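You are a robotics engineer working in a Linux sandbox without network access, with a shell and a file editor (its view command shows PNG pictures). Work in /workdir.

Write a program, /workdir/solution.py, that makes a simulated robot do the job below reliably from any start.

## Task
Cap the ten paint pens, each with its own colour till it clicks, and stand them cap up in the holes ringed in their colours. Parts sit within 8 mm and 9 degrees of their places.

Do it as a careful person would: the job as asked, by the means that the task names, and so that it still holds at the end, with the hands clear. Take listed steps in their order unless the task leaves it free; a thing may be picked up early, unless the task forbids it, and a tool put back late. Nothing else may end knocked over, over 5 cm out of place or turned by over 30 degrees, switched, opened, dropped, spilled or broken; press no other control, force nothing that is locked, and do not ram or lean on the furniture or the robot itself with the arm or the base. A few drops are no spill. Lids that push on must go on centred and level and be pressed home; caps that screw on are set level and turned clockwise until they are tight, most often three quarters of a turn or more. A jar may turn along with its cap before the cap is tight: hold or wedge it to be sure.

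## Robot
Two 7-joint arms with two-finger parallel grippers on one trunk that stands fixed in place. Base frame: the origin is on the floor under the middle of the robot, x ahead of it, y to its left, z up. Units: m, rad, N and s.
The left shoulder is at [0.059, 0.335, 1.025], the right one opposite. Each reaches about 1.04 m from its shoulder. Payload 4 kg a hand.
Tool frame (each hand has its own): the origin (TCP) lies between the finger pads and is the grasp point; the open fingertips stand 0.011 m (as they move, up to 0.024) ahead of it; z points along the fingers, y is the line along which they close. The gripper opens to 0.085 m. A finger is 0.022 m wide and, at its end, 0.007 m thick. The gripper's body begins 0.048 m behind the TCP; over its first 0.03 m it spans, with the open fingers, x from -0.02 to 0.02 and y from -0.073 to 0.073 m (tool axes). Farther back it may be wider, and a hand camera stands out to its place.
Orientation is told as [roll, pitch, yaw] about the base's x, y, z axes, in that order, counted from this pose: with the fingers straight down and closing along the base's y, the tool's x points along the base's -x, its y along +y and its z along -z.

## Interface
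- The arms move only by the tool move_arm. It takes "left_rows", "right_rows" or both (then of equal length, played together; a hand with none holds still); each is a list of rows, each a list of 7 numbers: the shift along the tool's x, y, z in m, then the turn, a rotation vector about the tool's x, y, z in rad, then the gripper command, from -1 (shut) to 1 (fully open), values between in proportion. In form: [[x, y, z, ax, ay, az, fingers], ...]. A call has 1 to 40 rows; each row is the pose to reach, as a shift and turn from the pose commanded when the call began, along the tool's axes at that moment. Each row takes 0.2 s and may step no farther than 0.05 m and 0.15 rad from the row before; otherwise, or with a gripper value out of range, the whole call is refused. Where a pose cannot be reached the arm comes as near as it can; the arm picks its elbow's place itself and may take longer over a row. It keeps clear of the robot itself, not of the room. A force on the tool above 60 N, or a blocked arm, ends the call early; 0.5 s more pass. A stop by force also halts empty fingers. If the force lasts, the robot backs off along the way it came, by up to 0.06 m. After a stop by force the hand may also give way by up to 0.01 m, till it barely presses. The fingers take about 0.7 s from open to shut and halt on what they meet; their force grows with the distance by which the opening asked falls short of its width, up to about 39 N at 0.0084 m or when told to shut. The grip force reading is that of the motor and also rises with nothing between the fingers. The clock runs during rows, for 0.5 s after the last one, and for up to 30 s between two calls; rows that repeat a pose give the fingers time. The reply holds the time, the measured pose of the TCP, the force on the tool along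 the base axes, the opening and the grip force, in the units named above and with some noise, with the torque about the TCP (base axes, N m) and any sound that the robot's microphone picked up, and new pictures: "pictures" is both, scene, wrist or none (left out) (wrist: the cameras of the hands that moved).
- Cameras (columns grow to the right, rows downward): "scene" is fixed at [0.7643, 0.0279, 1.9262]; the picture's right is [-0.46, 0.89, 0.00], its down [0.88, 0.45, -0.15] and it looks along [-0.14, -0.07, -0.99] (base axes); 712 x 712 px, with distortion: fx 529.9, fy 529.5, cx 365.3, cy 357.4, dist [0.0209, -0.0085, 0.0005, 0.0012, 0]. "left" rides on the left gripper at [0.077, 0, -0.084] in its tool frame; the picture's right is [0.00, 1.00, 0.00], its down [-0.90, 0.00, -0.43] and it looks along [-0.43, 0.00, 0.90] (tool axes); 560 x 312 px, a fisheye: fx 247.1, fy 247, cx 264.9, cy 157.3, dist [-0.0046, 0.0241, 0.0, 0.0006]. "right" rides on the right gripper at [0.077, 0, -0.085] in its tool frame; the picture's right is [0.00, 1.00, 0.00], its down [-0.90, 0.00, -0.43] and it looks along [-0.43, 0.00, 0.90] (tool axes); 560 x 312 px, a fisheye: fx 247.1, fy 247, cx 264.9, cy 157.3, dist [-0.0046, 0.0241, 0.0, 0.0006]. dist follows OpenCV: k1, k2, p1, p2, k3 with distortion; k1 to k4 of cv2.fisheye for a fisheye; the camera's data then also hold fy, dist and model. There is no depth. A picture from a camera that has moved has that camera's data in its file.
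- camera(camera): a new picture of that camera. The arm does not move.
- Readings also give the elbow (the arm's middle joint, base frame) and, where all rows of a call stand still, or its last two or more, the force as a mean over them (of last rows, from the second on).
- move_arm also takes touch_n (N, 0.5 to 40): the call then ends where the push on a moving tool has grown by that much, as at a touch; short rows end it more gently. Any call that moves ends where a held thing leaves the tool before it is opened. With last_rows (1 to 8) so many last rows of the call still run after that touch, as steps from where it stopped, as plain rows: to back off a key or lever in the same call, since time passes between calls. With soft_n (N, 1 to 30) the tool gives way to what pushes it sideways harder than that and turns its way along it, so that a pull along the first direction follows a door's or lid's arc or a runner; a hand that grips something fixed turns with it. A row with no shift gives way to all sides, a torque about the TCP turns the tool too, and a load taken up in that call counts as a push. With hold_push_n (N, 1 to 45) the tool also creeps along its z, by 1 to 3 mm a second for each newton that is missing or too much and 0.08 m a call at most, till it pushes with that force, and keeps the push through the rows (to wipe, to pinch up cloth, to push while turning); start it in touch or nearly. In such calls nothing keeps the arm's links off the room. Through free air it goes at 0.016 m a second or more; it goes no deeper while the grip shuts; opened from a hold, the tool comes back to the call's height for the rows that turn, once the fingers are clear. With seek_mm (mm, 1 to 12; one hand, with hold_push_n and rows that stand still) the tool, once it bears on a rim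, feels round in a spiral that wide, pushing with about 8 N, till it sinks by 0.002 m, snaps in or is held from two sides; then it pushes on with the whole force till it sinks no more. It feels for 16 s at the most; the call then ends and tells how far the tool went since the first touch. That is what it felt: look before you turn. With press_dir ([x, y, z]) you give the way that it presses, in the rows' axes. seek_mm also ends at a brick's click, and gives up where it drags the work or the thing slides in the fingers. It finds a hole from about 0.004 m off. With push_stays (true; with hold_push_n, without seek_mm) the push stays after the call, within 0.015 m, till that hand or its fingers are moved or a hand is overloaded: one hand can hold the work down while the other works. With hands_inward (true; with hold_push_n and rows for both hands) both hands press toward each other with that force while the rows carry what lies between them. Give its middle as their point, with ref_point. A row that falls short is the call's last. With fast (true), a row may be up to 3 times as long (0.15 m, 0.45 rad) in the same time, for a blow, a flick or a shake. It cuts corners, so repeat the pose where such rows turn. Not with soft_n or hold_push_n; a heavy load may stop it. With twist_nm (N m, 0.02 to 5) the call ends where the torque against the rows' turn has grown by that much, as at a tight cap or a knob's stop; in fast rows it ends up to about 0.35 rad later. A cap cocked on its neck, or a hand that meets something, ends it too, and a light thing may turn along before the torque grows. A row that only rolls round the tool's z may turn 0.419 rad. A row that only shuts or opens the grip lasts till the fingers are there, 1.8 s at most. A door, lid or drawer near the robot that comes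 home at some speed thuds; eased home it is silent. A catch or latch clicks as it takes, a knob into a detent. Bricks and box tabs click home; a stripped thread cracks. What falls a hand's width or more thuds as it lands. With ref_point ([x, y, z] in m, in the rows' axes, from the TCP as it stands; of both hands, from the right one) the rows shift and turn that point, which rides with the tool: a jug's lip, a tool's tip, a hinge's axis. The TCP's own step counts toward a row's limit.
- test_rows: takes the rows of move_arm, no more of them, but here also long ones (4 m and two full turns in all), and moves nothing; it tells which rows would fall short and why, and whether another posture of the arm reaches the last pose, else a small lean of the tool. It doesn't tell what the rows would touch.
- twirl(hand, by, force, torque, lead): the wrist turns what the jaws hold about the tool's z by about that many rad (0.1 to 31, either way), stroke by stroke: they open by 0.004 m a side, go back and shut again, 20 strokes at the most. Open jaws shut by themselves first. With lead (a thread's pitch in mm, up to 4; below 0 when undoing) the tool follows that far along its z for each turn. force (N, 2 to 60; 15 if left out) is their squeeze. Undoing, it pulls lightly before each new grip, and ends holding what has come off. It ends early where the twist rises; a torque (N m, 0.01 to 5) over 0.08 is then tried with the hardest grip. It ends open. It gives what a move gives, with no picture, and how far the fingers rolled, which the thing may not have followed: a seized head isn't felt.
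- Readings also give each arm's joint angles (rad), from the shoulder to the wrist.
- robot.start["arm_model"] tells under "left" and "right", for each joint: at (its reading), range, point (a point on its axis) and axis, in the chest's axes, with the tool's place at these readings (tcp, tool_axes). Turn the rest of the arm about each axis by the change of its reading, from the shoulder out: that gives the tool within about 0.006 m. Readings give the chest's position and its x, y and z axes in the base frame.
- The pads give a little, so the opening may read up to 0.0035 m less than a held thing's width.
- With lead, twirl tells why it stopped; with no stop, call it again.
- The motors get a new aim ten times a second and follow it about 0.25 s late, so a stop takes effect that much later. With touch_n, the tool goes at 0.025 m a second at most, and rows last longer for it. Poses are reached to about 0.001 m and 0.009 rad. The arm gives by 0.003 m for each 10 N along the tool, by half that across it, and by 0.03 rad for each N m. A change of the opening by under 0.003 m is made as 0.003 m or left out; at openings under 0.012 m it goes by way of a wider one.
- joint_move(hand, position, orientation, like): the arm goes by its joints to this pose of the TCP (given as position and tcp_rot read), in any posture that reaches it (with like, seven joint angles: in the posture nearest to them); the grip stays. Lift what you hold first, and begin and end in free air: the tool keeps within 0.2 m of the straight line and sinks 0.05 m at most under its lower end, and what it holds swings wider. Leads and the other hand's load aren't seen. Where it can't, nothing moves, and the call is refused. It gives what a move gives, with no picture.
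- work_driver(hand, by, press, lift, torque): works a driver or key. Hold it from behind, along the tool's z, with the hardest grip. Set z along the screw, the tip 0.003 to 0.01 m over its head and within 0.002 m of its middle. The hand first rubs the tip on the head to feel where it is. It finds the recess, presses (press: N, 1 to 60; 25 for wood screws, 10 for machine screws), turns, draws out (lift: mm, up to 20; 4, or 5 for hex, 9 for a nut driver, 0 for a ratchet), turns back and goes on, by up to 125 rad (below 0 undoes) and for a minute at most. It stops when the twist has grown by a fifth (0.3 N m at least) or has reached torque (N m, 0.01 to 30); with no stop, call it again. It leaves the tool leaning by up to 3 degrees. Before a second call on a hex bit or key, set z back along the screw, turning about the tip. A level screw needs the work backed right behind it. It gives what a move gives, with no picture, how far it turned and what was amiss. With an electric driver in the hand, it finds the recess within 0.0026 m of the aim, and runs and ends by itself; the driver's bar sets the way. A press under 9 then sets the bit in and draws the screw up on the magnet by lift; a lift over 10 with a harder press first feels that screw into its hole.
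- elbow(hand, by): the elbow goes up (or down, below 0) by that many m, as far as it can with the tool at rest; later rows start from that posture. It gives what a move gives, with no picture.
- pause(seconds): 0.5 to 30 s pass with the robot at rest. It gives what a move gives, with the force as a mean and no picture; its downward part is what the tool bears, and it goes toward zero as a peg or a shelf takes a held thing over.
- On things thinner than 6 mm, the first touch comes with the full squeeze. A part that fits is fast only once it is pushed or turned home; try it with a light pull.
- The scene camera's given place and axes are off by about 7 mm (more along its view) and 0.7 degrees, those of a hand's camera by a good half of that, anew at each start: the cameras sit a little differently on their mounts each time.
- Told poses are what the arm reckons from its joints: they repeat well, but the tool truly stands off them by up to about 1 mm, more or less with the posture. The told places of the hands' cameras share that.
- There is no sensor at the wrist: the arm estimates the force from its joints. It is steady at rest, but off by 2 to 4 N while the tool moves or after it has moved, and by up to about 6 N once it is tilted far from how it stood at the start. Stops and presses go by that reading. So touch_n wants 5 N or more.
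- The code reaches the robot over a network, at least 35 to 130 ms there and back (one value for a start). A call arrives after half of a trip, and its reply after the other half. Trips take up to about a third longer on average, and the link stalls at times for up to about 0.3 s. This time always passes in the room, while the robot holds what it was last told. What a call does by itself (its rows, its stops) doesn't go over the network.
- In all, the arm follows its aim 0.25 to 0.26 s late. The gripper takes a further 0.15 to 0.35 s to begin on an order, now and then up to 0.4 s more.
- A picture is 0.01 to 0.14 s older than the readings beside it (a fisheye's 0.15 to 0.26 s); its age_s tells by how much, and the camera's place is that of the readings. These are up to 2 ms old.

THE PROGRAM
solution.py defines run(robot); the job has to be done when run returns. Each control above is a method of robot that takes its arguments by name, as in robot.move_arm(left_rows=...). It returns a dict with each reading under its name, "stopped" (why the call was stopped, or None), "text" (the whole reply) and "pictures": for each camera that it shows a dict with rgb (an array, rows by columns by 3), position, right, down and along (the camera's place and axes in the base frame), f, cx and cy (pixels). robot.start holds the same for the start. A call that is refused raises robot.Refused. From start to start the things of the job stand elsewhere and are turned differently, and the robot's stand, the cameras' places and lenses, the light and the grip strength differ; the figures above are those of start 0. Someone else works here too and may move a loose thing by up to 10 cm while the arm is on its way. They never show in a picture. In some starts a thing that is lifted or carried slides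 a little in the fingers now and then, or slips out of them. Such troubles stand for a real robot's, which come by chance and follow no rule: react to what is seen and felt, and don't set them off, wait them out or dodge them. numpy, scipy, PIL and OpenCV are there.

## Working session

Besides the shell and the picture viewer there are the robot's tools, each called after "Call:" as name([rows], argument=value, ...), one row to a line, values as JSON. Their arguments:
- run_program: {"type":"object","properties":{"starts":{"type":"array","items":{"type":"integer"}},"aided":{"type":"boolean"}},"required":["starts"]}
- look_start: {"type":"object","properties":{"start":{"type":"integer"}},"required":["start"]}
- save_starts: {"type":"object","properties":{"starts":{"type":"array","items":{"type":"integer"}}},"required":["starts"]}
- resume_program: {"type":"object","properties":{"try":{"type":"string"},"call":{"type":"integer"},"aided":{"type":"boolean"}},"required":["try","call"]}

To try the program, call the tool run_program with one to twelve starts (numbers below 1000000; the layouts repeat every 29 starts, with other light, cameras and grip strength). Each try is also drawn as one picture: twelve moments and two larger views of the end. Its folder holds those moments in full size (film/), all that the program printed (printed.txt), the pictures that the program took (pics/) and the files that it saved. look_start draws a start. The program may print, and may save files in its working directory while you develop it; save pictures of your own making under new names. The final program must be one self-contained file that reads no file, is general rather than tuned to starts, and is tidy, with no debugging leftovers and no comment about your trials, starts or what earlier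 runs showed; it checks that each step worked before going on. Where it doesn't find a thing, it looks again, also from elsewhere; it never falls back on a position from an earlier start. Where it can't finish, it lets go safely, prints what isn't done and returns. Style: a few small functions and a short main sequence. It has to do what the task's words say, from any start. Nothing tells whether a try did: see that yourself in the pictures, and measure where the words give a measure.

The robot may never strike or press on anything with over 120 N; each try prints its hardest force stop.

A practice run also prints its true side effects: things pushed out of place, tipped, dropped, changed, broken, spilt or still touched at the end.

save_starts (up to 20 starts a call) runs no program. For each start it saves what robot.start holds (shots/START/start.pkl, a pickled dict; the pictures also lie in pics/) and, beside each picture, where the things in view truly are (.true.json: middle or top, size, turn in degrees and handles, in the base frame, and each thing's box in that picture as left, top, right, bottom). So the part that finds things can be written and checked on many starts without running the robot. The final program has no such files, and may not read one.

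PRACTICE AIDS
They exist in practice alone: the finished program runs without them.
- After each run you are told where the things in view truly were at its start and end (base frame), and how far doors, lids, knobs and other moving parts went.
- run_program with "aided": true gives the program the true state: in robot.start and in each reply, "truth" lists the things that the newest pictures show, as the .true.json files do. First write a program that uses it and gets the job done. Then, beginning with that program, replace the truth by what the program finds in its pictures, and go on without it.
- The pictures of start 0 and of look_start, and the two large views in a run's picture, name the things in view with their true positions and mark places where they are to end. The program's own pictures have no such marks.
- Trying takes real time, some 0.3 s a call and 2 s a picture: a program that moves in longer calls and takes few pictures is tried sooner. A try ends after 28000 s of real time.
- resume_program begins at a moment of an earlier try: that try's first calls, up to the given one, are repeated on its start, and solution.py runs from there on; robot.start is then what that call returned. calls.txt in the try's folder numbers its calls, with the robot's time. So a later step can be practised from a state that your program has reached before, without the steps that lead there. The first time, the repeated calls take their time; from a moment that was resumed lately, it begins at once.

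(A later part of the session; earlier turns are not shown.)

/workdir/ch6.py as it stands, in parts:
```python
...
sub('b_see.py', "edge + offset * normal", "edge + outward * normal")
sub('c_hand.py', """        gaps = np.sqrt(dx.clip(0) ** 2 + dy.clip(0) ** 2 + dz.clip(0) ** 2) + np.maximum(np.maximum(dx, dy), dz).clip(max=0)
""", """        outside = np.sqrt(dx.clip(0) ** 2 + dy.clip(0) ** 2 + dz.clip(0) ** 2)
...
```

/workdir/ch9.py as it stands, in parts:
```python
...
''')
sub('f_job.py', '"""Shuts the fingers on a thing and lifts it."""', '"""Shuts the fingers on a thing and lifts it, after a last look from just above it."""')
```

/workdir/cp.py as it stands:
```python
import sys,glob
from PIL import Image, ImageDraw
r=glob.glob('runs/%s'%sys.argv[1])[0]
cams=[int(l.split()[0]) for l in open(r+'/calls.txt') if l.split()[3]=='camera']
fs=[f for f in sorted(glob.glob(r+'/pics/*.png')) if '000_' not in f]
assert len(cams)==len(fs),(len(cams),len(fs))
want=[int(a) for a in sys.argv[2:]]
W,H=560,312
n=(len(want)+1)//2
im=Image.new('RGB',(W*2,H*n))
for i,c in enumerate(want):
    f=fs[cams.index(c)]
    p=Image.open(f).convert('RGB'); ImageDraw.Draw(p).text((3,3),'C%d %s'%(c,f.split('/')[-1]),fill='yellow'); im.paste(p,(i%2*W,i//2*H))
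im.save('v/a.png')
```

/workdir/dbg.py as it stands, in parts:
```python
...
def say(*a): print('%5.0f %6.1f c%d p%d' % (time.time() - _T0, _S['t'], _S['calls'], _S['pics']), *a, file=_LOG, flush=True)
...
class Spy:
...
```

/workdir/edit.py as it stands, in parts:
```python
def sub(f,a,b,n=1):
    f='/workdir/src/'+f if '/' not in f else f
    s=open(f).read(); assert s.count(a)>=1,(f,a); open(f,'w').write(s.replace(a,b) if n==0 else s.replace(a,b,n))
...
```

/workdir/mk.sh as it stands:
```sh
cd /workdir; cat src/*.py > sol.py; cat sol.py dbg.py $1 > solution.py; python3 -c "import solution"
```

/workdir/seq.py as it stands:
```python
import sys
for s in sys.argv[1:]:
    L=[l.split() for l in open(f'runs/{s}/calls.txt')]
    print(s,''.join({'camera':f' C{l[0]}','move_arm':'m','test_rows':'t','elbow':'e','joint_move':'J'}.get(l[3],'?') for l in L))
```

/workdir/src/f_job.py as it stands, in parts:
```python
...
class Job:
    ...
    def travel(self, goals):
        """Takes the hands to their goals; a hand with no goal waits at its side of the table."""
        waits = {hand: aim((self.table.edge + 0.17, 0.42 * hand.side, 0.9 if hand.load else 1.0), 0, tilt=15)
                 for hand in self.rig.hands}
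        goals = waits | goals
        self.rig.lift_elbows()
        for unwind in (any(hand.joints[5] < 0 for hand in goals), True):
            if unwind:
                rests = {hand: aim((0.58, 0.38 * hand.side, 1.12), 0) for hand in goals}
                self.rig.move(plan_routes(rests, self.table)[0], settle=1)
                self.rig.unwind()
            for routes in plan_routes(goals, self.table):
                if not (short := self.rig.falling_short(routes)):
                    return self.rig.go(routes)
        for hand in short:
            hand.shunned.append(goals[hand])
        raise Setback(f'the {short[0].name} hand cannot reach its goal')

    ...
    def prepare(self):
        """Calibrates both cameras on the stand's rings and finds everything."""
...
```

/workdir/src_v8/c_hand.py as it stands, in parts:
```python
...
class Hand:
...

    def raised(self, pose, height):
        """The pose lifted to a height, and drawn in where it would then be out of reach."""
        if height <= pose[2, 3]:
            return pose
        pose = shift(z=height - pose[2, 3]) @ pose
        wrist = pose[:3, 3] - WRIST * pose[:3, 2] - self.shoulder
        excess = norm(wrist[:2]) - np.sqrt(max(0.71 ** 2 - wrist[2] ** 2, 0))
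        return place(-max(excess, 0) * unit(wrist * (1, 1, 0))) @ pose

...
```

```bash
cd /workdir; cat > ch10.py <<'EOF'
from edit import *
sub('c_hand.py', '''    def raised(self, pose, height):''', '''    def wound_up(self):
        """Whether the wrist is bent the wrong way, or the shoulder of an empty hand is turned right round."""
        return self.joints[5] < 0 or (abs(self.joints[0] + self.joints[2]) > np.pi and not self.load)

    def raised(self, pose, height):''')
sub('f_job.py', 'any(hand.joints[5] < 0 for hand in goals)', 'any(hand.wound_up() for hand in goals)')
EOF
python3 ch10.py
cat > probe6.py <<'EOF'

_oth = Spy._other
def _other2(s, name, **k):
    try: return _oth(s, name, **k)
    except s.Refused as e: say('REFUSED', name, k['hand'], e); raise
Spy._other = _other2
def probe(robot):
    job = Job(robot); job.prepare(); print([np.round(h.joints, 1) for h in job.rig.hands])
EOF
bash mk.sh probe6.py
```

```text
(no output)
```

Call:
run_program(starts=[128,9], aided=true)

```text
start 128: the program ran to its end; ended at 54 s after 30 calls; force stops 0; side effects: none; picture: runs/028_start128/film.png
truly, at the start (base frame, m): pen stand middle [0.655, 0.076, 0.783], turned -175.0 degrees; red paint pen middle [0.623, 0.285, 0.781], turned -90.0 degrees; orange paint pen middle [0.623, -0.171, 0.781], turned -90.0 degrees; yellow paint pen middle [0.623, 0.353, 0.781], turned -90.0 degrees; green paint pen middle [0.623, 0.217, 0.781], turned -90.0 degrees; teal paint pen middle [0.623, -0.239, 0.781], turned -90.0 degrees; blue paint pen middle [0.623, -0.205, 0.781], turned -90.0 degrees; purple paint pen middle [0.623, 0.319, 0.781], turned -90.0 degrees; pink paint pen middle [0.623, -0.137, 0.781], turned -90.0 degrees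; brown paint pen middle [0.623, -0.273, 0.781], turned -90.0 degrees; black paint pen middle [0.623, 0.251, 0.781], turned -90.0 degrees; red pen cap middle [0.577, -0.399, 0.768], turned -100.0 degrees; orange pen cap middle [0.724, -0.271, 0.768], turned -179.0 degrees; yellow pen cap middle [0.635, 0.485, 0.768], turned 117.0 degrees; green pen cap middle [0.625, -0.313, 0.786], turned -90.0 degrees; teal pen cap middle [0.561, 0.393, 0.786], turned -90.0 degrees
truly, at the end (base frame, m): pen stand middle [0.655, 0.076, 0.783], turned -175.0 degrees; red paint pen middle [0.623, 0.285, 0.781], turned -90.0 degrees; orange paint pen middle [0.623, -0.171, 0.781], turned -90.0 degrees; yellow paint pen middle [0.623, 0.353, 0.781], turned -90.0 degrees; green paint pen middle [0.623, 0.217, 0.781], turned -90.0 degrees; teal paint pen middle [0.623, -0.239, 0.781], turned -90.0 degrees; blue paint pen middle [0.623, -0.205, 0.781], turned -90.0 degrees; purple paint pen middle [0.623, 0.319, 0.781], turned -90.0 degrees; pink paint pen middle [0.623, -0.137, 0.781], turned -90.0 degrees; brown paint pen middle [0.623, -0.273, 0.781], turned -90.0 degrees; black paint pen middle [0.623, 0.251, 0.781], turned -90.0 degrees; red pen cap middle [0.577, -0.399, 0.768], turned -100.0 degrees; orange pen cap middle [0.724, -0.271, 0.768], turned -179.0 degrees; yellow pen cap middle [0.635, 0.485, 0.768], turned 117.0 degrees; green pen cap middle [0.625, -0.313, 0.786], turned -90.0 degrees; teal pen cap middle [0.561, 0.393, 0.786], turned -90.0 degrees
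[array([ 0.4,  0.7,  0.6,  1.6, -1.2,  1.1, -2.8]), array([-0. ,  0.8, -0.6,  1.5, -0.2,  0.5,  2.6])]

start 9: the program ran to its end; ended at 51 s after 32 calls; force stops 0; side effects: none; picture: runs/028_start9/film.png
truly, at the start (base frame, m): pen stand middle [0.577, 0.053, 0.781], turned 24.0 degrees; red paint pen middle [0.586, 0.33, 0.781], turned -92.0 degrees; orange paint pen middle [0.573, -0.121, 0.781], turned -90.0 degrees; yellow paint pen middle [0.588, 0.398, 0.781], turned -92.0 degrees; green paint pen middle [0.584, 0.262, 0.781], turned -92.0 degrees; teal paint pen middle [0.573, -0.189, 0.781], turned -90.0 degrees; blue paint pen middle [0.573, -0.155, 0.781], turned -90.0 degrees; purple paint pen middle [0.587, 0.364, 0.781], turned -92.0 degrees; pink paint pen middle [0.573, -0.087, 0.781], turned -90.0 degrees; brown paint pen middle [0.573, -0.223, 0.781], turned -90.0 degrees; black paint pen middle [0.585, 0.296, 0.781], turned -92.0 degrees; red pen cap middle [0.471, -0.216, 0.768], turned 171.0 degrees; orange pen cap middle [0.606, -0.335, 0.768], turned 90.0 degrees; yellow pen cap middle [0.59, 0.476, 0.774], turned 51.0 degrees; green pen cap middle [0.474, -0.084, 0.768], turned 174.0 degrees; teal pen cap middle [0.468, 0.397, 0.768], turned 170.0 degrees
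truly, at the end (base frame, m): pen stand middle [0.577, 0.053, 0.781], turned 24.0 degrees; red paint pen middle [0.586, 0.33, 0.781], turned -92.0 degrees; orange paint pen middle [0.573, -0.121, 0.781], turned -90.0 degrees; yellow paint pen middle [0.588, 0.398, 0.781], turned -92.0 degrees; green paint pen middle [0.584, 0.262, 0.781], turned -92.0 degrees; teal paint pen middle [0.573, -0.189, 0.781], turned -90.0 degrees; blue paint pen middle [0.573, -0.155, 0.781], turned -90.0 degrees; purple paint pen middle [0.587, 0.364, 0.781], turned -92.0 degrees; pink paint pen middle [0.573, -0.087, 0.781], turned -90.0 degrees; brown paint pen middle [0.573, -0.223, 0.781], turned -90.0 degrees; black paint pen middle [0.585, 0.296, 0.781], turned -92.0 degrees; red pen cap middle [0.471, -0.216, 0.768], turned 171.0 degrees; orange pen cap middle [0.606, -0.335, 0.768], turned 90.0 degrees; yellow pen cap middle [0.59, 0.476, 0.774], turned 51.0 degrees; green pen cap middle [0.474, -0.084, 0.768], turned 174.0 degrees; teal pen cap middle [0.468, 0.397, 0.768], turned 170.0 degrees
[array([-0.5,  0.7, -0.8,  1.9, -0.3,  0.4,  2.8]), array([-0. ,  0.6, -0.5,  1.8, -0.6,  0.4,  2.9])]
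```

```bash
cd /workdir; for s in 128 9; do grep -v "  find" runs/028_start$s/log.txt | cut -c1-220; echo; done
```

```text
    0    0.0 c0 p0 SURVEY
    4    2.2 c1 p0    mv ELBOW left  [ 2.2 -0.1  1.8  1.6  0.1  1.5  2.8]
   13    8.8 c2 p0    mv 26    l* p[ 579.7  379.9 1119.9] w30.4 F[-0.3 -1.1  0.9] q[ 2.5  0.9  0.3  1.7 -0.1] r* p[ 580.  -380.1 1120. ] w30.0 F[-1.   0.3 -1. ] q[ 0.7  0.9 -0.4  1.7  0.3]
   13    8.8 c2 p0 UNWIND
   28   16.6 c3 p0    mv JOINT_MOVE left  [-0.1  0.5  0.   0.9 -0.   1.7  0.1]
   33   19.1 c4 p0    mv JOINT_MOVE right  [-0.1  0.5  0.   0.9  0.   1.7  0.1]
   38   21.9 c6 p0    mv 10    l* p[418.3 380.9 995.1] w30.4 F[ 1.1  0.3 -0.6] q[ 0.   2.1 -0.1  0.7  0.3] r* p[ 418.4 -380.   994.5] w30.0 F[ 1.8  0.3 -0.5] q[ 0.   2.1 -0.1  0.7  0.3]
   50   25.0 c10 p2    mv 10    l* p[518.  178.9 994.9] w30.4 F[-0.1 -0.4 -0.9] q[-0.2  1.8  0.3  0.8 -0.6] r* p[ 518.3 -179.5  994.4] w30.0 F[-0.5 -1.  -0.8] q[-0.1  1.8  0.3  0.8 -0.6]
   59   28.1 c14 p4    mv 10    l* p[629.4 359.9 995.1] w30.4 F[ 0.6 -0.7 -0.5] q[-0.1  1.5  0.1  0.8  0. ] r* p[ 629.1 -360.7  994.5] w30.0 F[-0.5 -0.2 -1.1] q[-0.1  1.5  0.1  0.8  0. ]
   77   35.1 c18 p6    mv 13    l* p[626.  154.7 905.6] w30.4 F[ 2.   0.6 -0.1] q[-0.5  1.6 -0.5  0.7  0.1] r* p[626.2   5.  904.1] w30.0 F[ 1.2  0.8 -1.2] q[-0.4  1.5 -0.4  0.5 -0.2]
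   89   39.3 c22 p8    mv 16    l* p[611.4 199.4 942.4] w30.4 F[ 0.9 -0.4 -0.8] q[-0.9  1.6 -0.1  0.7  1.3] r* p[611.2 -40.  943.1] w30.0 F[ 0.9  0.5 -0.5] q[-0.9  1.6  0.1  0.5  0.9]
   97   42.3 c25 p10    mv ELBOW left  [-0.2  0.6 -0.1  1.6 -0.9  0.9  1.9]
  101   44.8 c26 p10    mv ELBOW right  [-0.   0.7 -0.4  1.6 -0.7  0.6  1.5]
  113   53.3 c28 p10    mv 39    l* p[628.  154.9 905. ] w30.4 F[ 0.7  0.9 -0.4] q[ 0.6  1.6 -1.2  1.1 -2.8] r* p[627.3   4.1 904.1] w30.0 F[ 0.6  1.2 -0.6] q[-0.6  1.5 -0.2  0.5  2.6]
  161   53.3 c30 p12 mounts [array([  1.2,  -3.5,  -4.3, -11.3,   2.8,   1.3]), array([ 1.5, -1.1,  2.2, -2.2,  0.4, -9.3])]
  161   53.3 c30 p12 END

    0    0.0 c0 p0 SURVEY
    3    1.9 c1 p0    mv ELBOW left  [ 2.  -0.2  1.6  1.6  0.2  1.5  2.7]
   13    8.7 c2 p0    mv 26    l* p[ 580.   379.8 1119.9] w30.4 F[-2.7  0.   0.8] q[ 2.5  0.9  0.3  1.7 -0.1] r* p[ 579.7 -380.  1119.7] w30.4 F[-0.7  0.4 -0.7] q[ 0.1  0.9 -0.   1.7  0.1]
   13    8.7 c2 p0 UNWIND
   27   16.5 c3 p0    mv JOINT_MOVE left  [-0.1  0.5  0.   0.9 -0.   1.7  0.1]
   30   17.4 c4 p0    mv JOINT_MOVE right  [-0.1  0.5  0.   0.9 -0.   1.7  0.1]
   35   20.3 c6 p0    mv 10    l* p[376.1 380.  994.2] w30.4 F[-0.7  0.4  0.2] q[ 0.1  2.2 -0.1  0.7  0.3] r* p[ 376.2 -379.6  995.3] w30.4 F[-0.3  1.3  0.4] q[ 0.   2.2 -0.1  0.7  0.3]
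   45   23.5 c10 p2    mv 10    l* p[476.3 180.4 994.4] w30.4 F[-1.6  0.9  1.5] q[-0.3  1.9  0.3  0.8 -0.7] r* p[ 475.8 -180.   995. ] w30.4 F[-0.5  0.9 -0.8] q[-0.3  1.9  0.3  0.8 -0.7]
   54   26.6 c14 p4    mv 10    l* p[586.4 360.  995.8] w30.4 F[-1.9  0.5 -0.4] q[-0.2  1.7  0.1  0.8 -0. ] r* p[ 587.  -359.6  993.9] w30.4 F[-0.9  2.4 -0.2] q[-0.3  1.7  0.1  0.8 -0. ]
   73   34.1 c18 p6    mv 13    l* p[548.9 131.2 905.4] w30.4 F[-0.3  0.3  1. ] q[-0.6  1.9 -0.5  0.5  0.1] r* p[548.7 -19.3 904.6] w30.4 F[0.5 0.6 0. ] q[-0.6  1.8 -0.4  0.4 -0.3]
   81   36.0 c21 p8    mv ELBOW left  [-0.2  0.6 -0.4  1.9 -0.8  0.6  0.3]
   84   37.7 c22 p8    mv ELBOW right  [ 0.   0.6 -0.4  1.8 -0.8  0.4  0.1]
   91   41.5 c24 p8    mv 16    l* p[534.  175.9 942.5] w30.4 F[-0.2  0.7  1.7] q[-0.8  1.9 -0.5  0.6  1.6] r* p[533.6 -63.2 943.4] w30.4 F[-0.3  1.1  0. ] q[-0.9  1.9 -0.3  0.4  1.2]
   98   43.8 c27 p10    mv ELBOW left  [-0.4  0.5 -0.4  1.9 -0.9  0.7  1.9]
  102   46.4 c28 p10    mv ELBOW right  [ 0.1  0.5 -0.1  1.9 -1.1  0.7  1.9]
  108   50.4 c30 p10    mv 16    l* p[549.4 131.1 904. ] w30.4 F[-0.9  1.6  0.6] q[-0.8  1.9 -0.3  0.4  2.8] r* p[549.3 -19.  905.2] w30.4 F[-0.6  0.3 -1.1] q[-0.5  1.8 -0.6  0.4  2.9]
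  161   50.4 c32 p12 mounts [array([ 0.4, -0.8, -1.3, -0.8,  5.1,  0.3]), array([-5. ,  3.4, -3. ,  6.9,  1.1, -4.4])]
  161   50.4 c32 p12 END
```

```bash
cd /workdir; bash mk.sh; cp sol.py solution.py; cp sol.py final_v9.py; rm -rf src_v9; cp -r src src_v9; awk 'length>120' solution.py | wc -l; diff final_v8.py solution.py; md5sum solution.py
```

```text
0
463a464,467
>     def wound_up(self):
>         """Whether the wrist is bent the wrong way, or the shoulder of an empty hand is turned right round."""
>         return self.joints[5] < 0 or (abs(self.joints[0] + self.joints[2]) > np.pi and not self.load)
> 
1085c1089
<         for unwind in (any(hand.joints[5] < 0 for hand in goals), True):
---
>         for unwind in (any(hand.wound_up() for hand in goals), True):
37417231959dedfe7a8fdb0f47b508e0  solution.py
```

Call:
run_program(starts=[132,133,134,135,136,137,138,139], aided=false)

```text
start 132: the program ran to its end; ended at 1113 s after 753 calls; force stops 0; side effects: pen black cap on the floor; picture: runs/029_start132/film.png
truly, at the start (base frame, m): pen stand middle [0.692, -0.047, 0.781], turned -168.0 degrees; red paint pen middle [0.676, 0.232, 0.781], turned -85.0 degrees; orange paint pen middle [0.673, -0.221, 0.781], turned -90.0 degrees; yellow paint pen middle [0.67, 0.299, 0.781], turned -85.0 degrees; green paint pen middle [0.682, 0.164, 0.781], turned -85.0 degrees; teal paint pen middle [0.673, -0.289, 0.781], turned -90.0 degrees; blue paint pen middle [0.673, -0.255, 0.781], turned -90.0 degrees; purple paint pen middle [0.673, 0.265, 0.781], turned -85.0 degrees; pink paint pen middle [0.673, -0.187, 0.781], turned -90.0 degrees; brown paint pen middle [0.673, -0.323, 0.781], turned -90.0 degrees; black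 paint pen middle [0.679, 0.198, 0.781], turned -85.0 degrees; red pen cap middle [0.566, -0.315, 0.768], turned -2.0 degrees; orange pen cap middle [0.608, -0.412, 0.786], turned 44.0 degrees; yellow pen cap middle [0.793, 0.476, 0.768], turned -97.0 degrees; green pen cap middle [0.776, -0.424, 0.768], turned 176.0 degrees; teal pen cap middle [0.627, 0.331, 0.774], turned -18.0 degrees
truly, at the end (base frame, m): pen stand middle [0.692, -0.048, 0.781], turned -168.0 degrees; red paint pen middle [0.775, -0.054, 0.835], turned -155.0 degrees; orange paint pen middle [0.73, -0.064, 0.835], turned -133.0 degrees; yellow paint pen middle [0.686, -0.074, 0.834], turned -45.0 degrees; green paint pen middle [0.641, -0.082, 0.834], turned -130.0 degrees; teal paint pen middle [0.596, -0.093, 0.834], turned 8.0 degrees; blue paint pen middle [0.788, -0.005, 0.835], turned -6.0 degrees; purple paint pen middle [0.744, -0.013, 0.835], turned 177.0 degrees; pink paint pen middle [0.698, -0.024, 0.835], turned -28.0 degrees; brown paint pen middle [0.653, -0.033, 0.834], turned -124.0 degrees; black paint pen middle [0.688, -0.54, 0.767], turned -70.0 degrees; red pen cap middle [0.775, -0.054, 0.886], turned -176.0 degrees; orange pen cap middle [0.73, -0.064, 0.885], turned 65.0 degrees; yellow pen cap middle [0.686, -0.074, 0.885], turned 82.0 degrees; green pen cap middle [0.641, -0.082, 0.885], turned -1.0 degrees; teal pen cap middle [0.596, -0.093, 0.885], turned 93.0 degrees
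Setback: the brown cap slipped from the right hand
Setback: the black cap slipped from the left hand
Setback: there is no room to grip the black cap
Setback: the teal cap was missed
Setback: the black cap is not where it was
Setback: the black cap is not to be seen
Setback: the black cap is not to be seen
Setback: the black cap is not to be seen
Not done: black

start 133: the program ran to its end; ended at 813 s after 562 calls; force stops 0; side effects: none; picture: runs/029_start133/film.png
truly, at the start (base frame, m): pen stand middle [0.726, 0.051, 0.781], turned 176.0 degrees; red paint pen middle [0.739, 0.289, 0.781], turned -98.0 degrees; orange paint pen middle [0.704, -0.215, 0.781], turned -89.0 degrees; yellow paint pen middle [0.749, 0.356, 0.781], turned -98.0 degrees; green paint pen middle [0.729, 0.221, 0.781], turned -98.0 degrees; teal paint pen middle [0.705, -0.283, 0.781], turned -89.0 degrees; blue paint pen middle [0.705, -0.249, 0.781], turned -89.0 degrees; purple paint pen middle [0.744, 0.322, 0.781], turned -98.0 degrees; pink paint pen middle [0.703, -0.181, 0.781], turned -89.0 degrees; brown paint pen middle [0.706, -0.317, 0.781], turned -89.0 degrees; black paint pen middle [0.734, 0.255, 0.781], turned -98.0 degrees; red pen cap middle [0.696, -0.436, 0.768], turned -91.0 degrees; orange pen cap middle [0.734, -0.357, 0.774], turned 7.0 degrees; yellow pen cap middle [0.616, 0.286, 0.768], turned -18.0 degrees; green pen cap middle [0.686, -0.352, 0.774], turned 166.0 degrees; teal pen cap middle [0.78, 0.401, 0.774], turned -19.0 degrees
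truly, at the end (base frame, m): pen stand middle [0.726, 0.051, 0.781], turned 176.0 degrees; red paint pen middle [0.805, 0.021, 0.834], turned 173.0 degrees; orange paint pen middle [0.76, 0.025, 0.834], turned -151.0 degrees; yellow paint pen middle [0.714, 0.028, 0.834], turned -123.0 degrees; green paint pen middle [0.667, 0.032, 0.834], turned -134.0 degrees; teal paint pen middle [0.622, 0.034, 0.834], turned 6.0 degrees; blue paint pen middle [0.831, 0.066, 0.834], turned -22.0 degrees; purple paint pen middle [0.785, 0.069, 0.834], turned 172.0 degrees; pink paint pen middle [0.74, 0.072, 0.834], turned 0.0 degrees; brown paint pen middle [0.693, 0.075, 0.834], turned -71.0 degrees; black paint pen middle [0.646, 0.08, 0.834], turned -112.0 degrees; red pen cap middle [0.805, 0.021, 0.885], turned 93.0 degrees; orange pen cap middle [0.76, 0.025, 0.885], turned 91.0 degrees; yellow pen cap middle [0.714, 0.028, 0.885], turned -76.0 degrees; green pen cap middle [0.667, 0.032, 0.885], turned 30.0 degrees; teal pen cap middle [0.622, 0.034, 0.885], turned -98.0 degrees
All ten pens are capped and stand in their holes.

start 134: the program ran to its end; ended at 773 s after 530 calls; force stops 0; side effects: none; picture: runs/029_start134/film.png
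truly, at the start (base frame, m): pen stand middle [0.639, -0.036, 0.781], turned 58.0 degrees; red paint pen middle [0.651, 0.215, 0.781], turned -87.0 degrees; orange paint pen middle [0.642, -0.301, 0.781], turned -100.0 degrees; yellow paint pen middle [0.648, 0.283, 0.781], turned -87.0 degrees; green paint pen middle [0.655, 0.147, 0.781], turned -87.0 degrees; teal paint pen middle [0.631, -0.368, 0.781], turned -100.0 degrees; blue paint pen middle [0.637, -0.334, 0.781], turned -100.0 degrees; purple paint pen middle [0.649, 0.249, 0.781], turned -87.0 degrees; pink paint pen middle [0.648, -0.267, 0.781], turned -100.0 degrees; brown paint pen middle [0.625, -0.401, 0.781], turned -100.0 degrees; black paint pen middle [0.653, 0.181, 0.781], turned -87.0 degrees; red pen cap middle [0.684, -0.453, 0.786], turned 75.0 degrees; orange pen cap middle [0.537, -0.205, 0.768], turned -71.0 degrees; yellow pen cap middle [0.708, 0.366, 0.774], turned -110.0 degrees; green pen cap middle [0.62, -0.483, 0.774], turned 60.0 degrees; teal pen cap middle [0.584, 0.319, 0.786], turned -87.0 degrees
truly, at the end (base frame, m): pen stand middle [0.639, -0.036, 0.781], turned 58.0 degrees; red paint pen middle [0.577, -0.093, 0.834], turned -95.0 degrees; orange paint pen middle [0.602, -0.053, 0.834], turned -91.0 degrees; yellow paint pen middle [0.626, -0.015, 0.834], turned -40.0 degrees; green paint pen middle [0.651, 0.025, 0.834], turned -123.0 degrees; teal paint pen middle [0.674, 0.064, 0.834], turned -20.0 degrees; blue paint pen middle [0.604, -0.137, 0.834], turned -37.0 degrees; purple paint pen middle [0.629, -0.098, 0.834], turned -109.0 degrees; pink paint pen middle [0.652, -0.057, 0.834], turned -20.0 degrees; brown paint pen middle [0.678, -0.019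, 0.834], turned -4.0 degrees; black paint pen middle [0.703, 0.02, 0.834], turned -50.0 degrees; red pen cap middle [0.577, -0.093, 0.885], turned 174.0 degrees; orange pen cap middle [0.602, -0.053, 0.885], turned 159.0 degrees; yellow pen cap middle [0.626, -0.015, 0.885], turned 62.0 degrees; green pen cap middle [0.651, 0.025, 0.885], turned 159.0 degrees; teal pen cap middle [0.674, 0.064, 0.885], turned -108.0 degrees
All ten pens are capped and stand in their holes.

start 135: the program ran to its end; ended at 731 s after 514 calls; force stops 0; side effects: none; picture: runs/029_start135/film.png
truly, at the start (base frame, m): pen stand middle [0.717, 0.0, 0.781], turned -78.0 degrees; red paint pen middle [0.656, 0.272, 0.781], turned -88.0 degrees; orange paint pen middle [0.693, -0.221, 0.781], turned -90.0 degrees; yellow paint pen middle [0.654, 0.34, 0.781], turned -88.0 degrees; green paint pen middle [0.659, 0.204, 0.781], turned -88.0 degrees; teal paint pen middle [0.693, -0.289, 0.781], turned -90.0 degrees; blue paint pen middle [0.693, -0.255, 0.781], turned -90.0 degrees; purple paint pen middle [0.655, 0.306, 0.781], turned -88.0 degrees; pink paint pen middle [0.693, -0.187, 0.781], turned -90.0 degrees; brown paint pen middle [0.693, -0.323, 0.781], turned -90.0 degrees; black paint pen middle [0.657, 0.238, 0.781], turned -88.0 degrees; red pen cap middle [0.577, -0.353, 0.768], turned 37.0 degrees; orange pen cap middle [0.772, -0.352, 0.786], turned -80.0 degrees; yellow pen cap middle [0.719, 0.419, 0.774], turned -38.0 degrees; green pen cap middle [0.696, -0.407, 0.774], turned -107.0 degrees; teal pen cap middle [0.577, 0.405, 0.774], turned 8.0 degrees
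truly, at the end (base frame, m): pen stand middle [0.717, 0.0, 0.781], turned -78.0 degrees; red paint pen middle [0.722, 0.084, 0.834], turned -130.0 degrees; orange paint pen middle [0.732, 0.038, 0.834], turned -151.0 degrees; yellow paint pen middle [0.742, -0.006, 0.834], turned -128.0 degrees; green paint pen middle [0.752, -0.051, 0.834], turned -168.0 degrees; teal paint pen middle [0.76, -0.095, 0.834], turned -30.0 degrees; blue paint pen middle [0.672, 0.096, 0.834], turned -3.0 degrees; purple paint pen middle [0.682, 0.051, 0.834], turned -159.0 degrees; pink paint pen middle [0.692, 0.007, 0.834], turned -7.0 degrees; brown paint pen middle [0.702, -0.04, 0.834], turned -48.0 degrees; black paint pen middle [0.711, -0.085, 0.834], turned -26.0 degrees; red pen cap middle [0.722, 0.084, 0.885], turned 130.0 degrees; orange pen cap middle [0.732, 0.038, 0.885], turned 152.0 degrees; yellow pen cap middle [0.742, -0.006, 0.885], turned -85.0 degrees; green pen cap middle [0.752, -0.051, 0.885], turned -61.0 degrees; teal pen cap middle [0.76, -0.095, 0.885], turned 67.0 degrees
All ten pens are capped and stand in their holes.

start 136: the program ran to its end; ended at 987 s after 622 calls; force stops 0; side effects: none; picture: runs/029_start136/film.png
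truly, at the start (base frame, m): pen stand middle [0.58, -0.061, 0.781], turned -97.0 degrees; red paint pen middle [0.573, 0.205, 0.781], turned -90.0 degrees; orange paint pen middle [0.573, -0.271, 0.781], turned -90.0 degrees; yellow paint pen middle [0.573, 0.273, 0.781], turned -90.0 degrees; green paint pen middle [0.573, 0.137, 0.781], turned -90.0 degrees; teal paint pen middle [0.573, -0.339, 0.781], turned -90.0 degrees; blue paint pen middle [0.573, -0.305, 0.781], turned -90.0 degrees; purple paint pen middle [0.573, 0.239, 0.781], turned -90.0 degrees; pink paint pen middle [0.573, -0.237, 0.781], turned -90.0 degrees; brown paint pen middle [0.573, -0.373, 0.781], turned -90.0 degrees; black paint pen middle [0.573, 0.171, 0.781], turned -90.0 degrees; red pen cap middle [0.65, -0.485, 0.768], turned -93.0 degrees; orange pen cap middle [0.533, -0.461, 0.774], turned -97.0 degrees; yellow pen cap middle [0.475, 0.183, 0.768], turned 1.0 degrees; green pen cap middle [0.675, -0.277, 0.768], turned 179.0 degrees; teal pen cap middle [0.679, 0.153, 0.768], turned 1.0 degrees
truly, at the end (base frame, m): pen stand middle [0.58, -0.061, 0.781], turned -97.0 degrees; red paint pen middle [0.614, 0.016, 0.834], turned -146.0 degrees; orange paint pen middle [0.607, -0.031, 0.834], turned -115.0 degrees; yellow paint pen middle [0.602, -0.074, 0.834], turned -9.0 degrees; green paint pen middle [0.595, -0.122, 0.834], turned -138.0 degrees; teal paint pen middle [0.59, -0.168, 0.834], turned -32.0 degrees; blue paint pen middle [0.57, 0.045, 0.834], turned 28.0 degrees; purple paint pen middle [0.565, -0.003, 0.834], turned -126.0 degrees; pink paint pen middle [0.559, -0.048, 0.834], turned 14.0 degrees; brown paint pen middle [0.552, -0.093, 0.834], turned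 -54.0 degrees; black paint pen middle [0.548, -0.139, 0.834], turned -19.0 degrees; red pen cap middle [0.614, 0.016, 0.885], turned 165.0 degrees; orange pen cap middle [0.607, -0.031, 0.885], turned -2.0 degrees; yellow pen cap middle [0.602, -0.074, 0.885], turned 123.0 degrees; green pen cap middle [0.595, -0.122, 0.885], turned -65.0 degrees; teal pen cap middle [0.59, -0.168, 0.885], turned 21.0 degrees
Setback: the teal cap was missed
Setback: the left hand did not get to its goal (stopped in row 12 (right hand): the held thing left the tool; the commanded pose is now the measured one)
Setback: the brown cap slipped from the right hand
All ten pens are capped and stand in their holes.

start 137: the program ran to its end; ended at 916 s after 605 calls; force stops 0; side effects: none; picture: runs/029_start137/film.png
truly, at the start (base frame, m): pen stand middle [0.695, 0.054, 0.781], turned -90.0 degrees; red paint pen middle [0.623, 0.305, 0.781], turned -90.0 degrees; orange paint pen middle [0.623, -0.171, 0.781], turned -90.0 degrees; yellow paint pen middle [0.623, 0.373, 0.781], turned -90.0 degrees; green paint pen middle [0.623, 0.237, 0.781], turned -90.0 degrees; teal paint pen middle [0.623, -0.239, 0.781], turned -90.0 degrees; blue paint pen middle [0.623, -0.205, 0.781], turned -90.0 degrees; purple paint pen middle [0.623, 0.339, 0.781], turned -90.0 degrees; pink paint pen middle [0.623, -0.137, 0.781], turned -90.0 degrees; brown paint pen middle [0.623, -0.273, 0.781], turned -90.0 degrees; black paint pen middle [0.623, 0.271, 0.781], turned -90.0 degrees; red pen cap middle [0.726, -0.229, 0.768], turned 4.0 degrees; orange pen cap middle [0.658, -0.494, 0.768], turned -90.0 degrees; yellow pen cap middle [0.726, 0.377, 0.768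], turned 177.0 degrees; green pen cap middle [0.524, -0.344, 0.768], turned -174.0 degrees; teal pen cap middle [0.619, 0.517, 0.768], turned 90.0 degrees
truly, at the end (base frame, m): pen stand middle [0.695, 0.054, 0.781], turned -90.0 degrees; red paint pen middle [0.717, 0.134, 0.834], turned -146.0 degrees; orange paint pen middle [0.719, 0.088, 0.834], turned -133.0 degrees; yellow paint pen middle [0.719, 0.042, 0.834], turned -132.0 degrees; green paint pen middle [0.719, -0.004, 0.834], turned -150.0 degrees; teal paint pen middle [0.719, -0.05, 0.834], turned -8.0 degrees; blue paint pen middle [0.671, 0.156, 0.834], turned 23.0 degrees; purple paint pen middle [0.672, 0.11, 0.834], turned -149.0 degrees; pink paint pen middle [0.673, 0.064, 0.834], turned -18.0 degrees; brown paint pen middle [0.673, 0.018, 0.834], turned -144.0 degrees; black paint pen middle [0.673, -0.026, 0.834], turned -29.0 degrees; red pen cap middle [0.717, 0.134, 0.885], turned 122.0 degrees; orange pen cap middle [0.719, 0.088, 0.885], turned -32.0 degrees; yellow pen cap middle [0.719, 0.042, 0.885], turned 81.0 degrees; green pen cap middle [0.719, -0.004, 0.885], turned -60.0 degrees; teal pen cap middle [0.719, -0.05, 0.885], turned 153.0 degrees
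All ten pens are capped and stand in their holes.

start 138: the program ran to its end; ended at 871 s after 575 calls; force stops 0; side effects: none; picture: runs/029_start138/film.png
truly, at the start (base frame, m): pen stand middle [0.647, 0.048, 0.783], turned -173.0 degrees; red paint pen middle [0.604, 0.297, 0.781], turned -87.0 degrees; orange paint pen middle [0.623, -0.221, 0.781], turned -90.0 degrees; yellow paint pen middle [0.601, 0.365, 0.781], turned -87.0 degrees; green paint pen middle [0.607, 0.23, 0.781], turned -87.0 degrees; teal paint pen middle [0.623, -0.289, 0.781], turned -90.0 degrees; blue paint pen middle [0.623, -0.255, 0.781], turned -90.0 degrees; purple paint pen middle [0.602, 0.331, 0.781], turned -87.0 degrees; pink paint pen middle [0.623, -0.187, 0.781], turned -90.0 degrees; brown paint pen middle [0.623, -0.323, 0.781], turned -90.0 degrees; black paint pen middle [0.605, 0.263, 0.781], turned -87.0 degrees; red pen cap middle [0.613, -0.155, 0.768], turned 88.0 degrees; orange pen cap middle [0.576, -0.412, 0.774], turned -95.0 degrees; yellow pen cap middle [0.62, 0.398, 0.774], turned 133.0 degrees; green pen cap middle [0.518, -0.251, 0.768], turned -1.0 degrees; teal pen cap middle [0.564, 0.156, 0.768], turned 68.0 degrees
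truly, at the end (base frame, m): pen stand middle [0.647, 0.048, 0.783], turned -173.0 degrees; red paint pen middle [0.729, 0.034, 0.837], turned -135.0 degrees; orange paint pen middle [0.684, 0.029, 0.836], turned -131.0 degrees; yellow paint pen middle [0.638, 0.023, 0.835], turned -177.0 degrees; green paint pen middle [0.592, 0.019, 0.835], turned -101.0 degrees; teal paint pen middle [0.547, 0.013, 0.834], turned -81.0 degrees; blue paint pen middle [0.747, 0.082, 0.837], turned -32.0 degrees; purple paint pen middle [0.701, 0.077, 0.836], turned -125.0 degrees; pink paint pen middle [0.656, 0.072, 0.836], turned -51.0 degrees; brown paint pen middle [0.609, 0.067, 0.835], turned -115.0 degrees; black paint pen middle [0.564, 0.061, 0.834], turned -42.0 degrees; red pen cap middle [0.728, 0.034, 0.887], turned -33.0 degrees; orange pen cap middle [0.683, 0.029, 0.887], turned -57.0 degrees; yellow pen cap middle [0.638, 0.023, 0.886], turned 48.0 degrees; green pen cap middle [0.592, 0.019, 0.886], turned -11.0 degrees; teal pen cap middle [0.546, 0.013, 0.885], turned 5.0 degrees
Setback: the blue cap was missed
All ten pens are capped and stand in their holes.

start 139: the program ran to its end; ended at 819 s after 558 calls; force stops 0; side effects: none; picture: runs/029_start139/film.png
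truly, at the start (base frame, m): pen stand middle [0.695, -0.091, 0.781], turned -86.0 degrees; red paint pen middle [0.673, 0.155, 0.781], turned -90.0 degrees; orange paint pen middle [0.689, -0.305, 0.781], turned -88.0 degrees; yellow paint pen middle [0.673, 0.223, 0.781], turned -90.0 degrees; green paint pen middle [0.673, 0.087, 0.781], turned -90.0 degrees; teal paint pen middle [0.692, -0.373, 0.781], turned -88.0 degrees; blue paint pen middle [0.69, -0.339, 0.781], turned -88.0 degrees; purple paint pen middle [0.673, 0.189, 0.781], turned -90.0 degrees; pink paint pen middle [0.688, -0.271, 0.781], turned -88.0 degrees; brown paint pen middle [0.693, -0.407, 0.781], turned -88.0 degrees; black paint pen middle [0.673, 0.121, 0.781], turned -90.0 degrees; red pen cap middle [0.574, -0.529, 0.768], turned -180.0 degrees; orange pen cap middle [0.765, -0.475, 0.774], turned -162.0 degrees; yellow pen cap middle [0.774, 0.28, 0.768], turned -180.0 degrees; green pen cap middle [0.698, -0.55, 0.768], turned -70.0 degrees; teal pen cap middle [0.641, 0.278, 0.774], turned -124.0 degrees
truly, at the end (base frame, m): pen stand middle [0.695, -0.091, 0.781], turned -86.0 degrees; red paint pen middle [0.712, -0.009, 0.834], turned -158.0 degrees; orange paint pen middle [0.715, -0.055, 0.834], turned -17.0 degrees; yellow paint pen middle [0.719, -0.101, 0.834], turned -46.0 degrees; green paint pen middle [0.722, -0.146, 0.834], turned 163.0 degrees; teal paint pen middle [0.726, -0.193, 0.834], turned -6.0 degrees; blue paint pen middle [0.664, 0.009, 0.834], turned -63.0 degrees; purple paint pen middle [0.668, -0.036, 0.834], turned -170.0 degrees; pink paint pen middle [0.672, -0.082, 0.834], turned -21.0 degrees; brown paint pen middle [0.675, -0.128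, 0.834], turned -35.0 degrees; black paint pen middle [0.679, -0.173, 0.834], turned -52.0 degrees; red pen cap middle [0.712, -0.009, 0.885], turned -66.0 degrees; orange pen cap middle [0.715, -0.055, 0.885], turned -62.0 degrees; yellow pen cap middle [0.719, -0.101, 0.885], turned 56.0 degrees; green pen cap middle [0.722, -0.146, 0.885], turned -76.0 degrees; teal pen cap middle [0.726, -0.193, 0.885], turned -106.0 degrees
All ten pens are capped and stand in their holes.
```

```bash
cd /workdir; python3 seq.py 029_start132; cat runs/029_start132/printed.txt; ls runs/029_start132 runs/029_start132/film
```

```text
029_start132 tm C3 C4tm C7 C8tm C11 C12tm C15 C16tm C19 C20eetm C25 C26etm C30m C32mmmtm C38m C40mmm C44tm C47 C48mmmmmmmmtm C59 C60mmmmmtm C68 C69mmmm C74 C75tm C78m C80mmmtm C86m C88mmm C92tm C95 C96mmmmmtm C104 C105mmmmmtm C113 C114mmmm C119 C120tm C123m C125mmmtm C131m C133mmm C137tm C140 C141mmmmmmmmmtm C153 C154mmmmmtm C162 C163mmmm C168 C169tm C172m C174mmmtm C180m C182mmm C186etm C190 C191mmmmmtm C199 C200mmmmmtm C208 C209mmmm C214 C215etm C219m C221mmmtm C227m C229mmmtmmmmmtm C241m C243mmm C247tm C250 C251mmmmmtm C259 C260mmmmmtm C268 C269mmmm C274 C275tm C278m C280mmmtm C286m C288mmmtmmmmmtm C300m C302mmm C306tm C309 C310mmmmmtm C318 C319mmmmmtm C327 C328mmmm C333 C334tm C337m C339mmmtm C345m C347mmmetmmmtm C358 C359tm C362 C363tm C366 C367tm C370m C372mmm C376tm C379 C380mmmmmtm C388 C389mmmmmetm C398 C399mmmm C404 C405tm C408m C410mmmtm C416m C418mmm C422tm C425 C426mtm C430 C431tm C434 C435tm C438 C439tm C442 C443tm C446 C447tm C450 C451tmmmmmtmtm C462m C464mmmtm C470m C472mmm C476tm C479 C480mmmmmetm C489 C490mmmmmtm C498 C499mmmm C504 C505tm C508m C510mmmtm C516m C518mtm C522 C523tm C526 C527tm C530 C531tm C534m C536mmmtmmmmmtm C548m C550mmm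 C554tm C557 C558mmmmmtm C566 C567mmmmmtm C575 C576mmmm C581 C582tm C585 C586tm C589 C590tm C593 C594tm C597 C598tm C601 C602tm C605 C606tm C609 C610tm C613 C614tm C617 C618tm C621m C623mmmtm C629tm C632 C633tm C636 C637tm C640 C641tm C644 C645tm C648 C649tm C652 C653tm C656 C657tm C660 C661tm C664 C665tmmmmmtmtm C676 C677tm C680 C681tm C684 C685tm C688 C689tm C692 C693tm C696 C697tm C700 C701tm C704 C705tm C708 C709tmtm C714 C715tm C718 C719tm C722 C723tm C726 C727tm C730 C731tm C734 C735tm C738 C739etm C743 C744tm C747 C748etmtm
Setback: the brown cap slipped from the right hand
Setback: the black cap slipped from the left hand
Setback: there is no room to grip the black cap
Setback: the teal cap was missed
Setback: the black cap is not where it was
Setback: the black cap is not to be seen
Setback: the black cap is not to be seen
Setback: the black cap is not to be seen
Not done: black
runs/029_start132:
calls.txt
film
film.png
pics
printed.txt
solution.py

runs/029_start132/film:
00_0s.png
01_65s.png
02_103s.png
03_131s.png
04_186s.png
05_261s.png
06_362s.png
07_501s.png
08_719s.png
09_845s.png
10_990s.png
11_1113s.png
```

View /workdir/runs/029_start132/film.png

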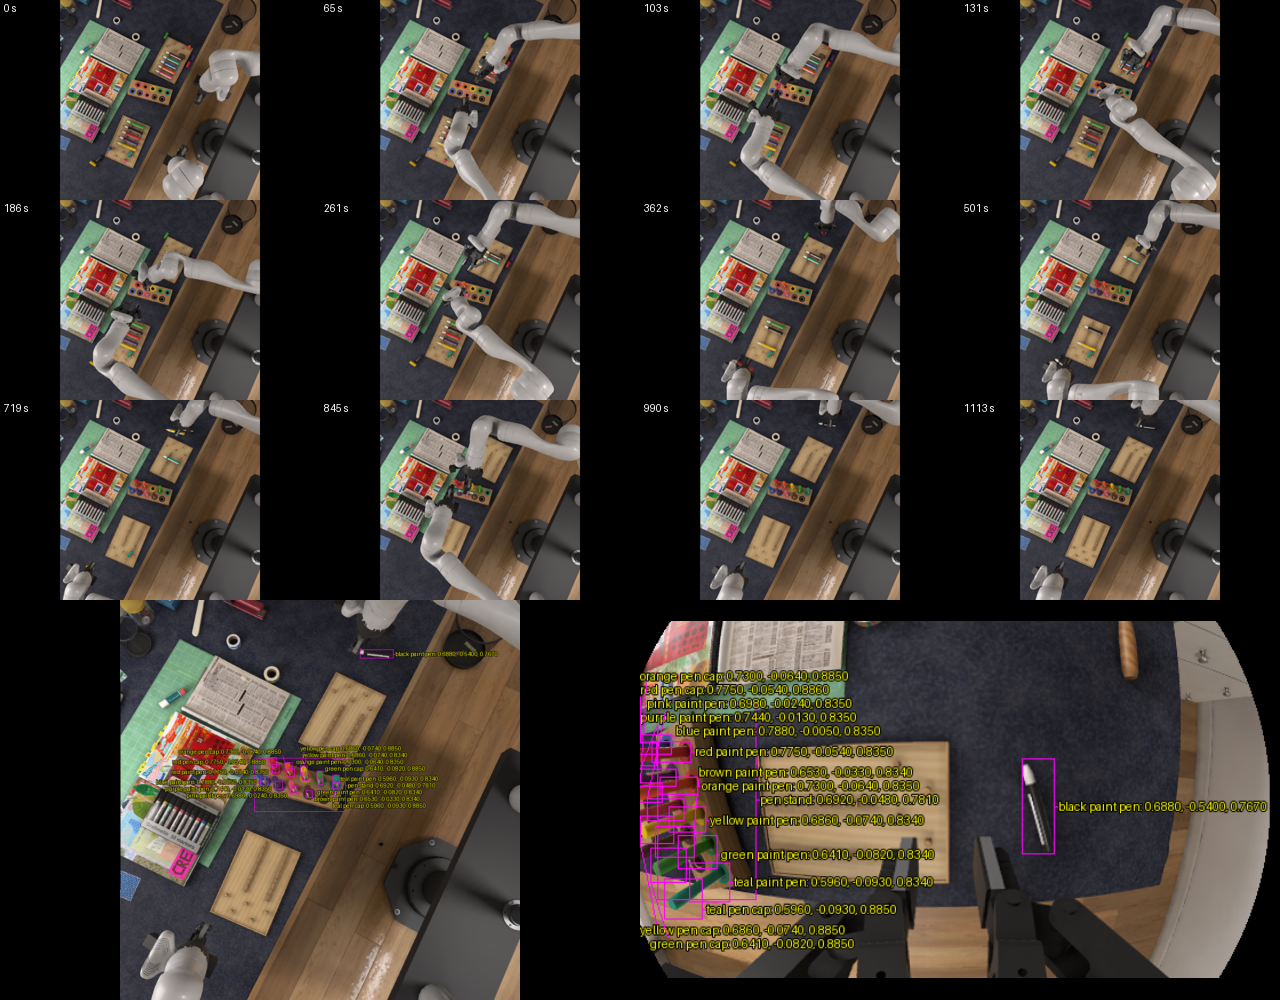

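```bash
cd /workdir; sed -n '414,432p' runs/029_start132/calls.txt; python3 cp.py 029_start132 416 418 422 425 426 430 431 434
```

```text
414 607.0 s test_rows
415 612.1 s move_arm
416 612.1 s camera
417 613.7 s move_arm
418 613.8 s camera
419 615.3 s move_arm
420 616.5 s move_arm
421 617.9 s move_arm
422 617.9 s camera
423 618.2 s test_rows
424 624.3 s move_arm
425 624.4 s camera
426 624.6 s camera
427 627.2 s move_arm
428 627.3 s test_rows
429 633.2 s move_arm
430 633.3 s camera
431 633.4 s camera
432 633.6 s test_rows
```

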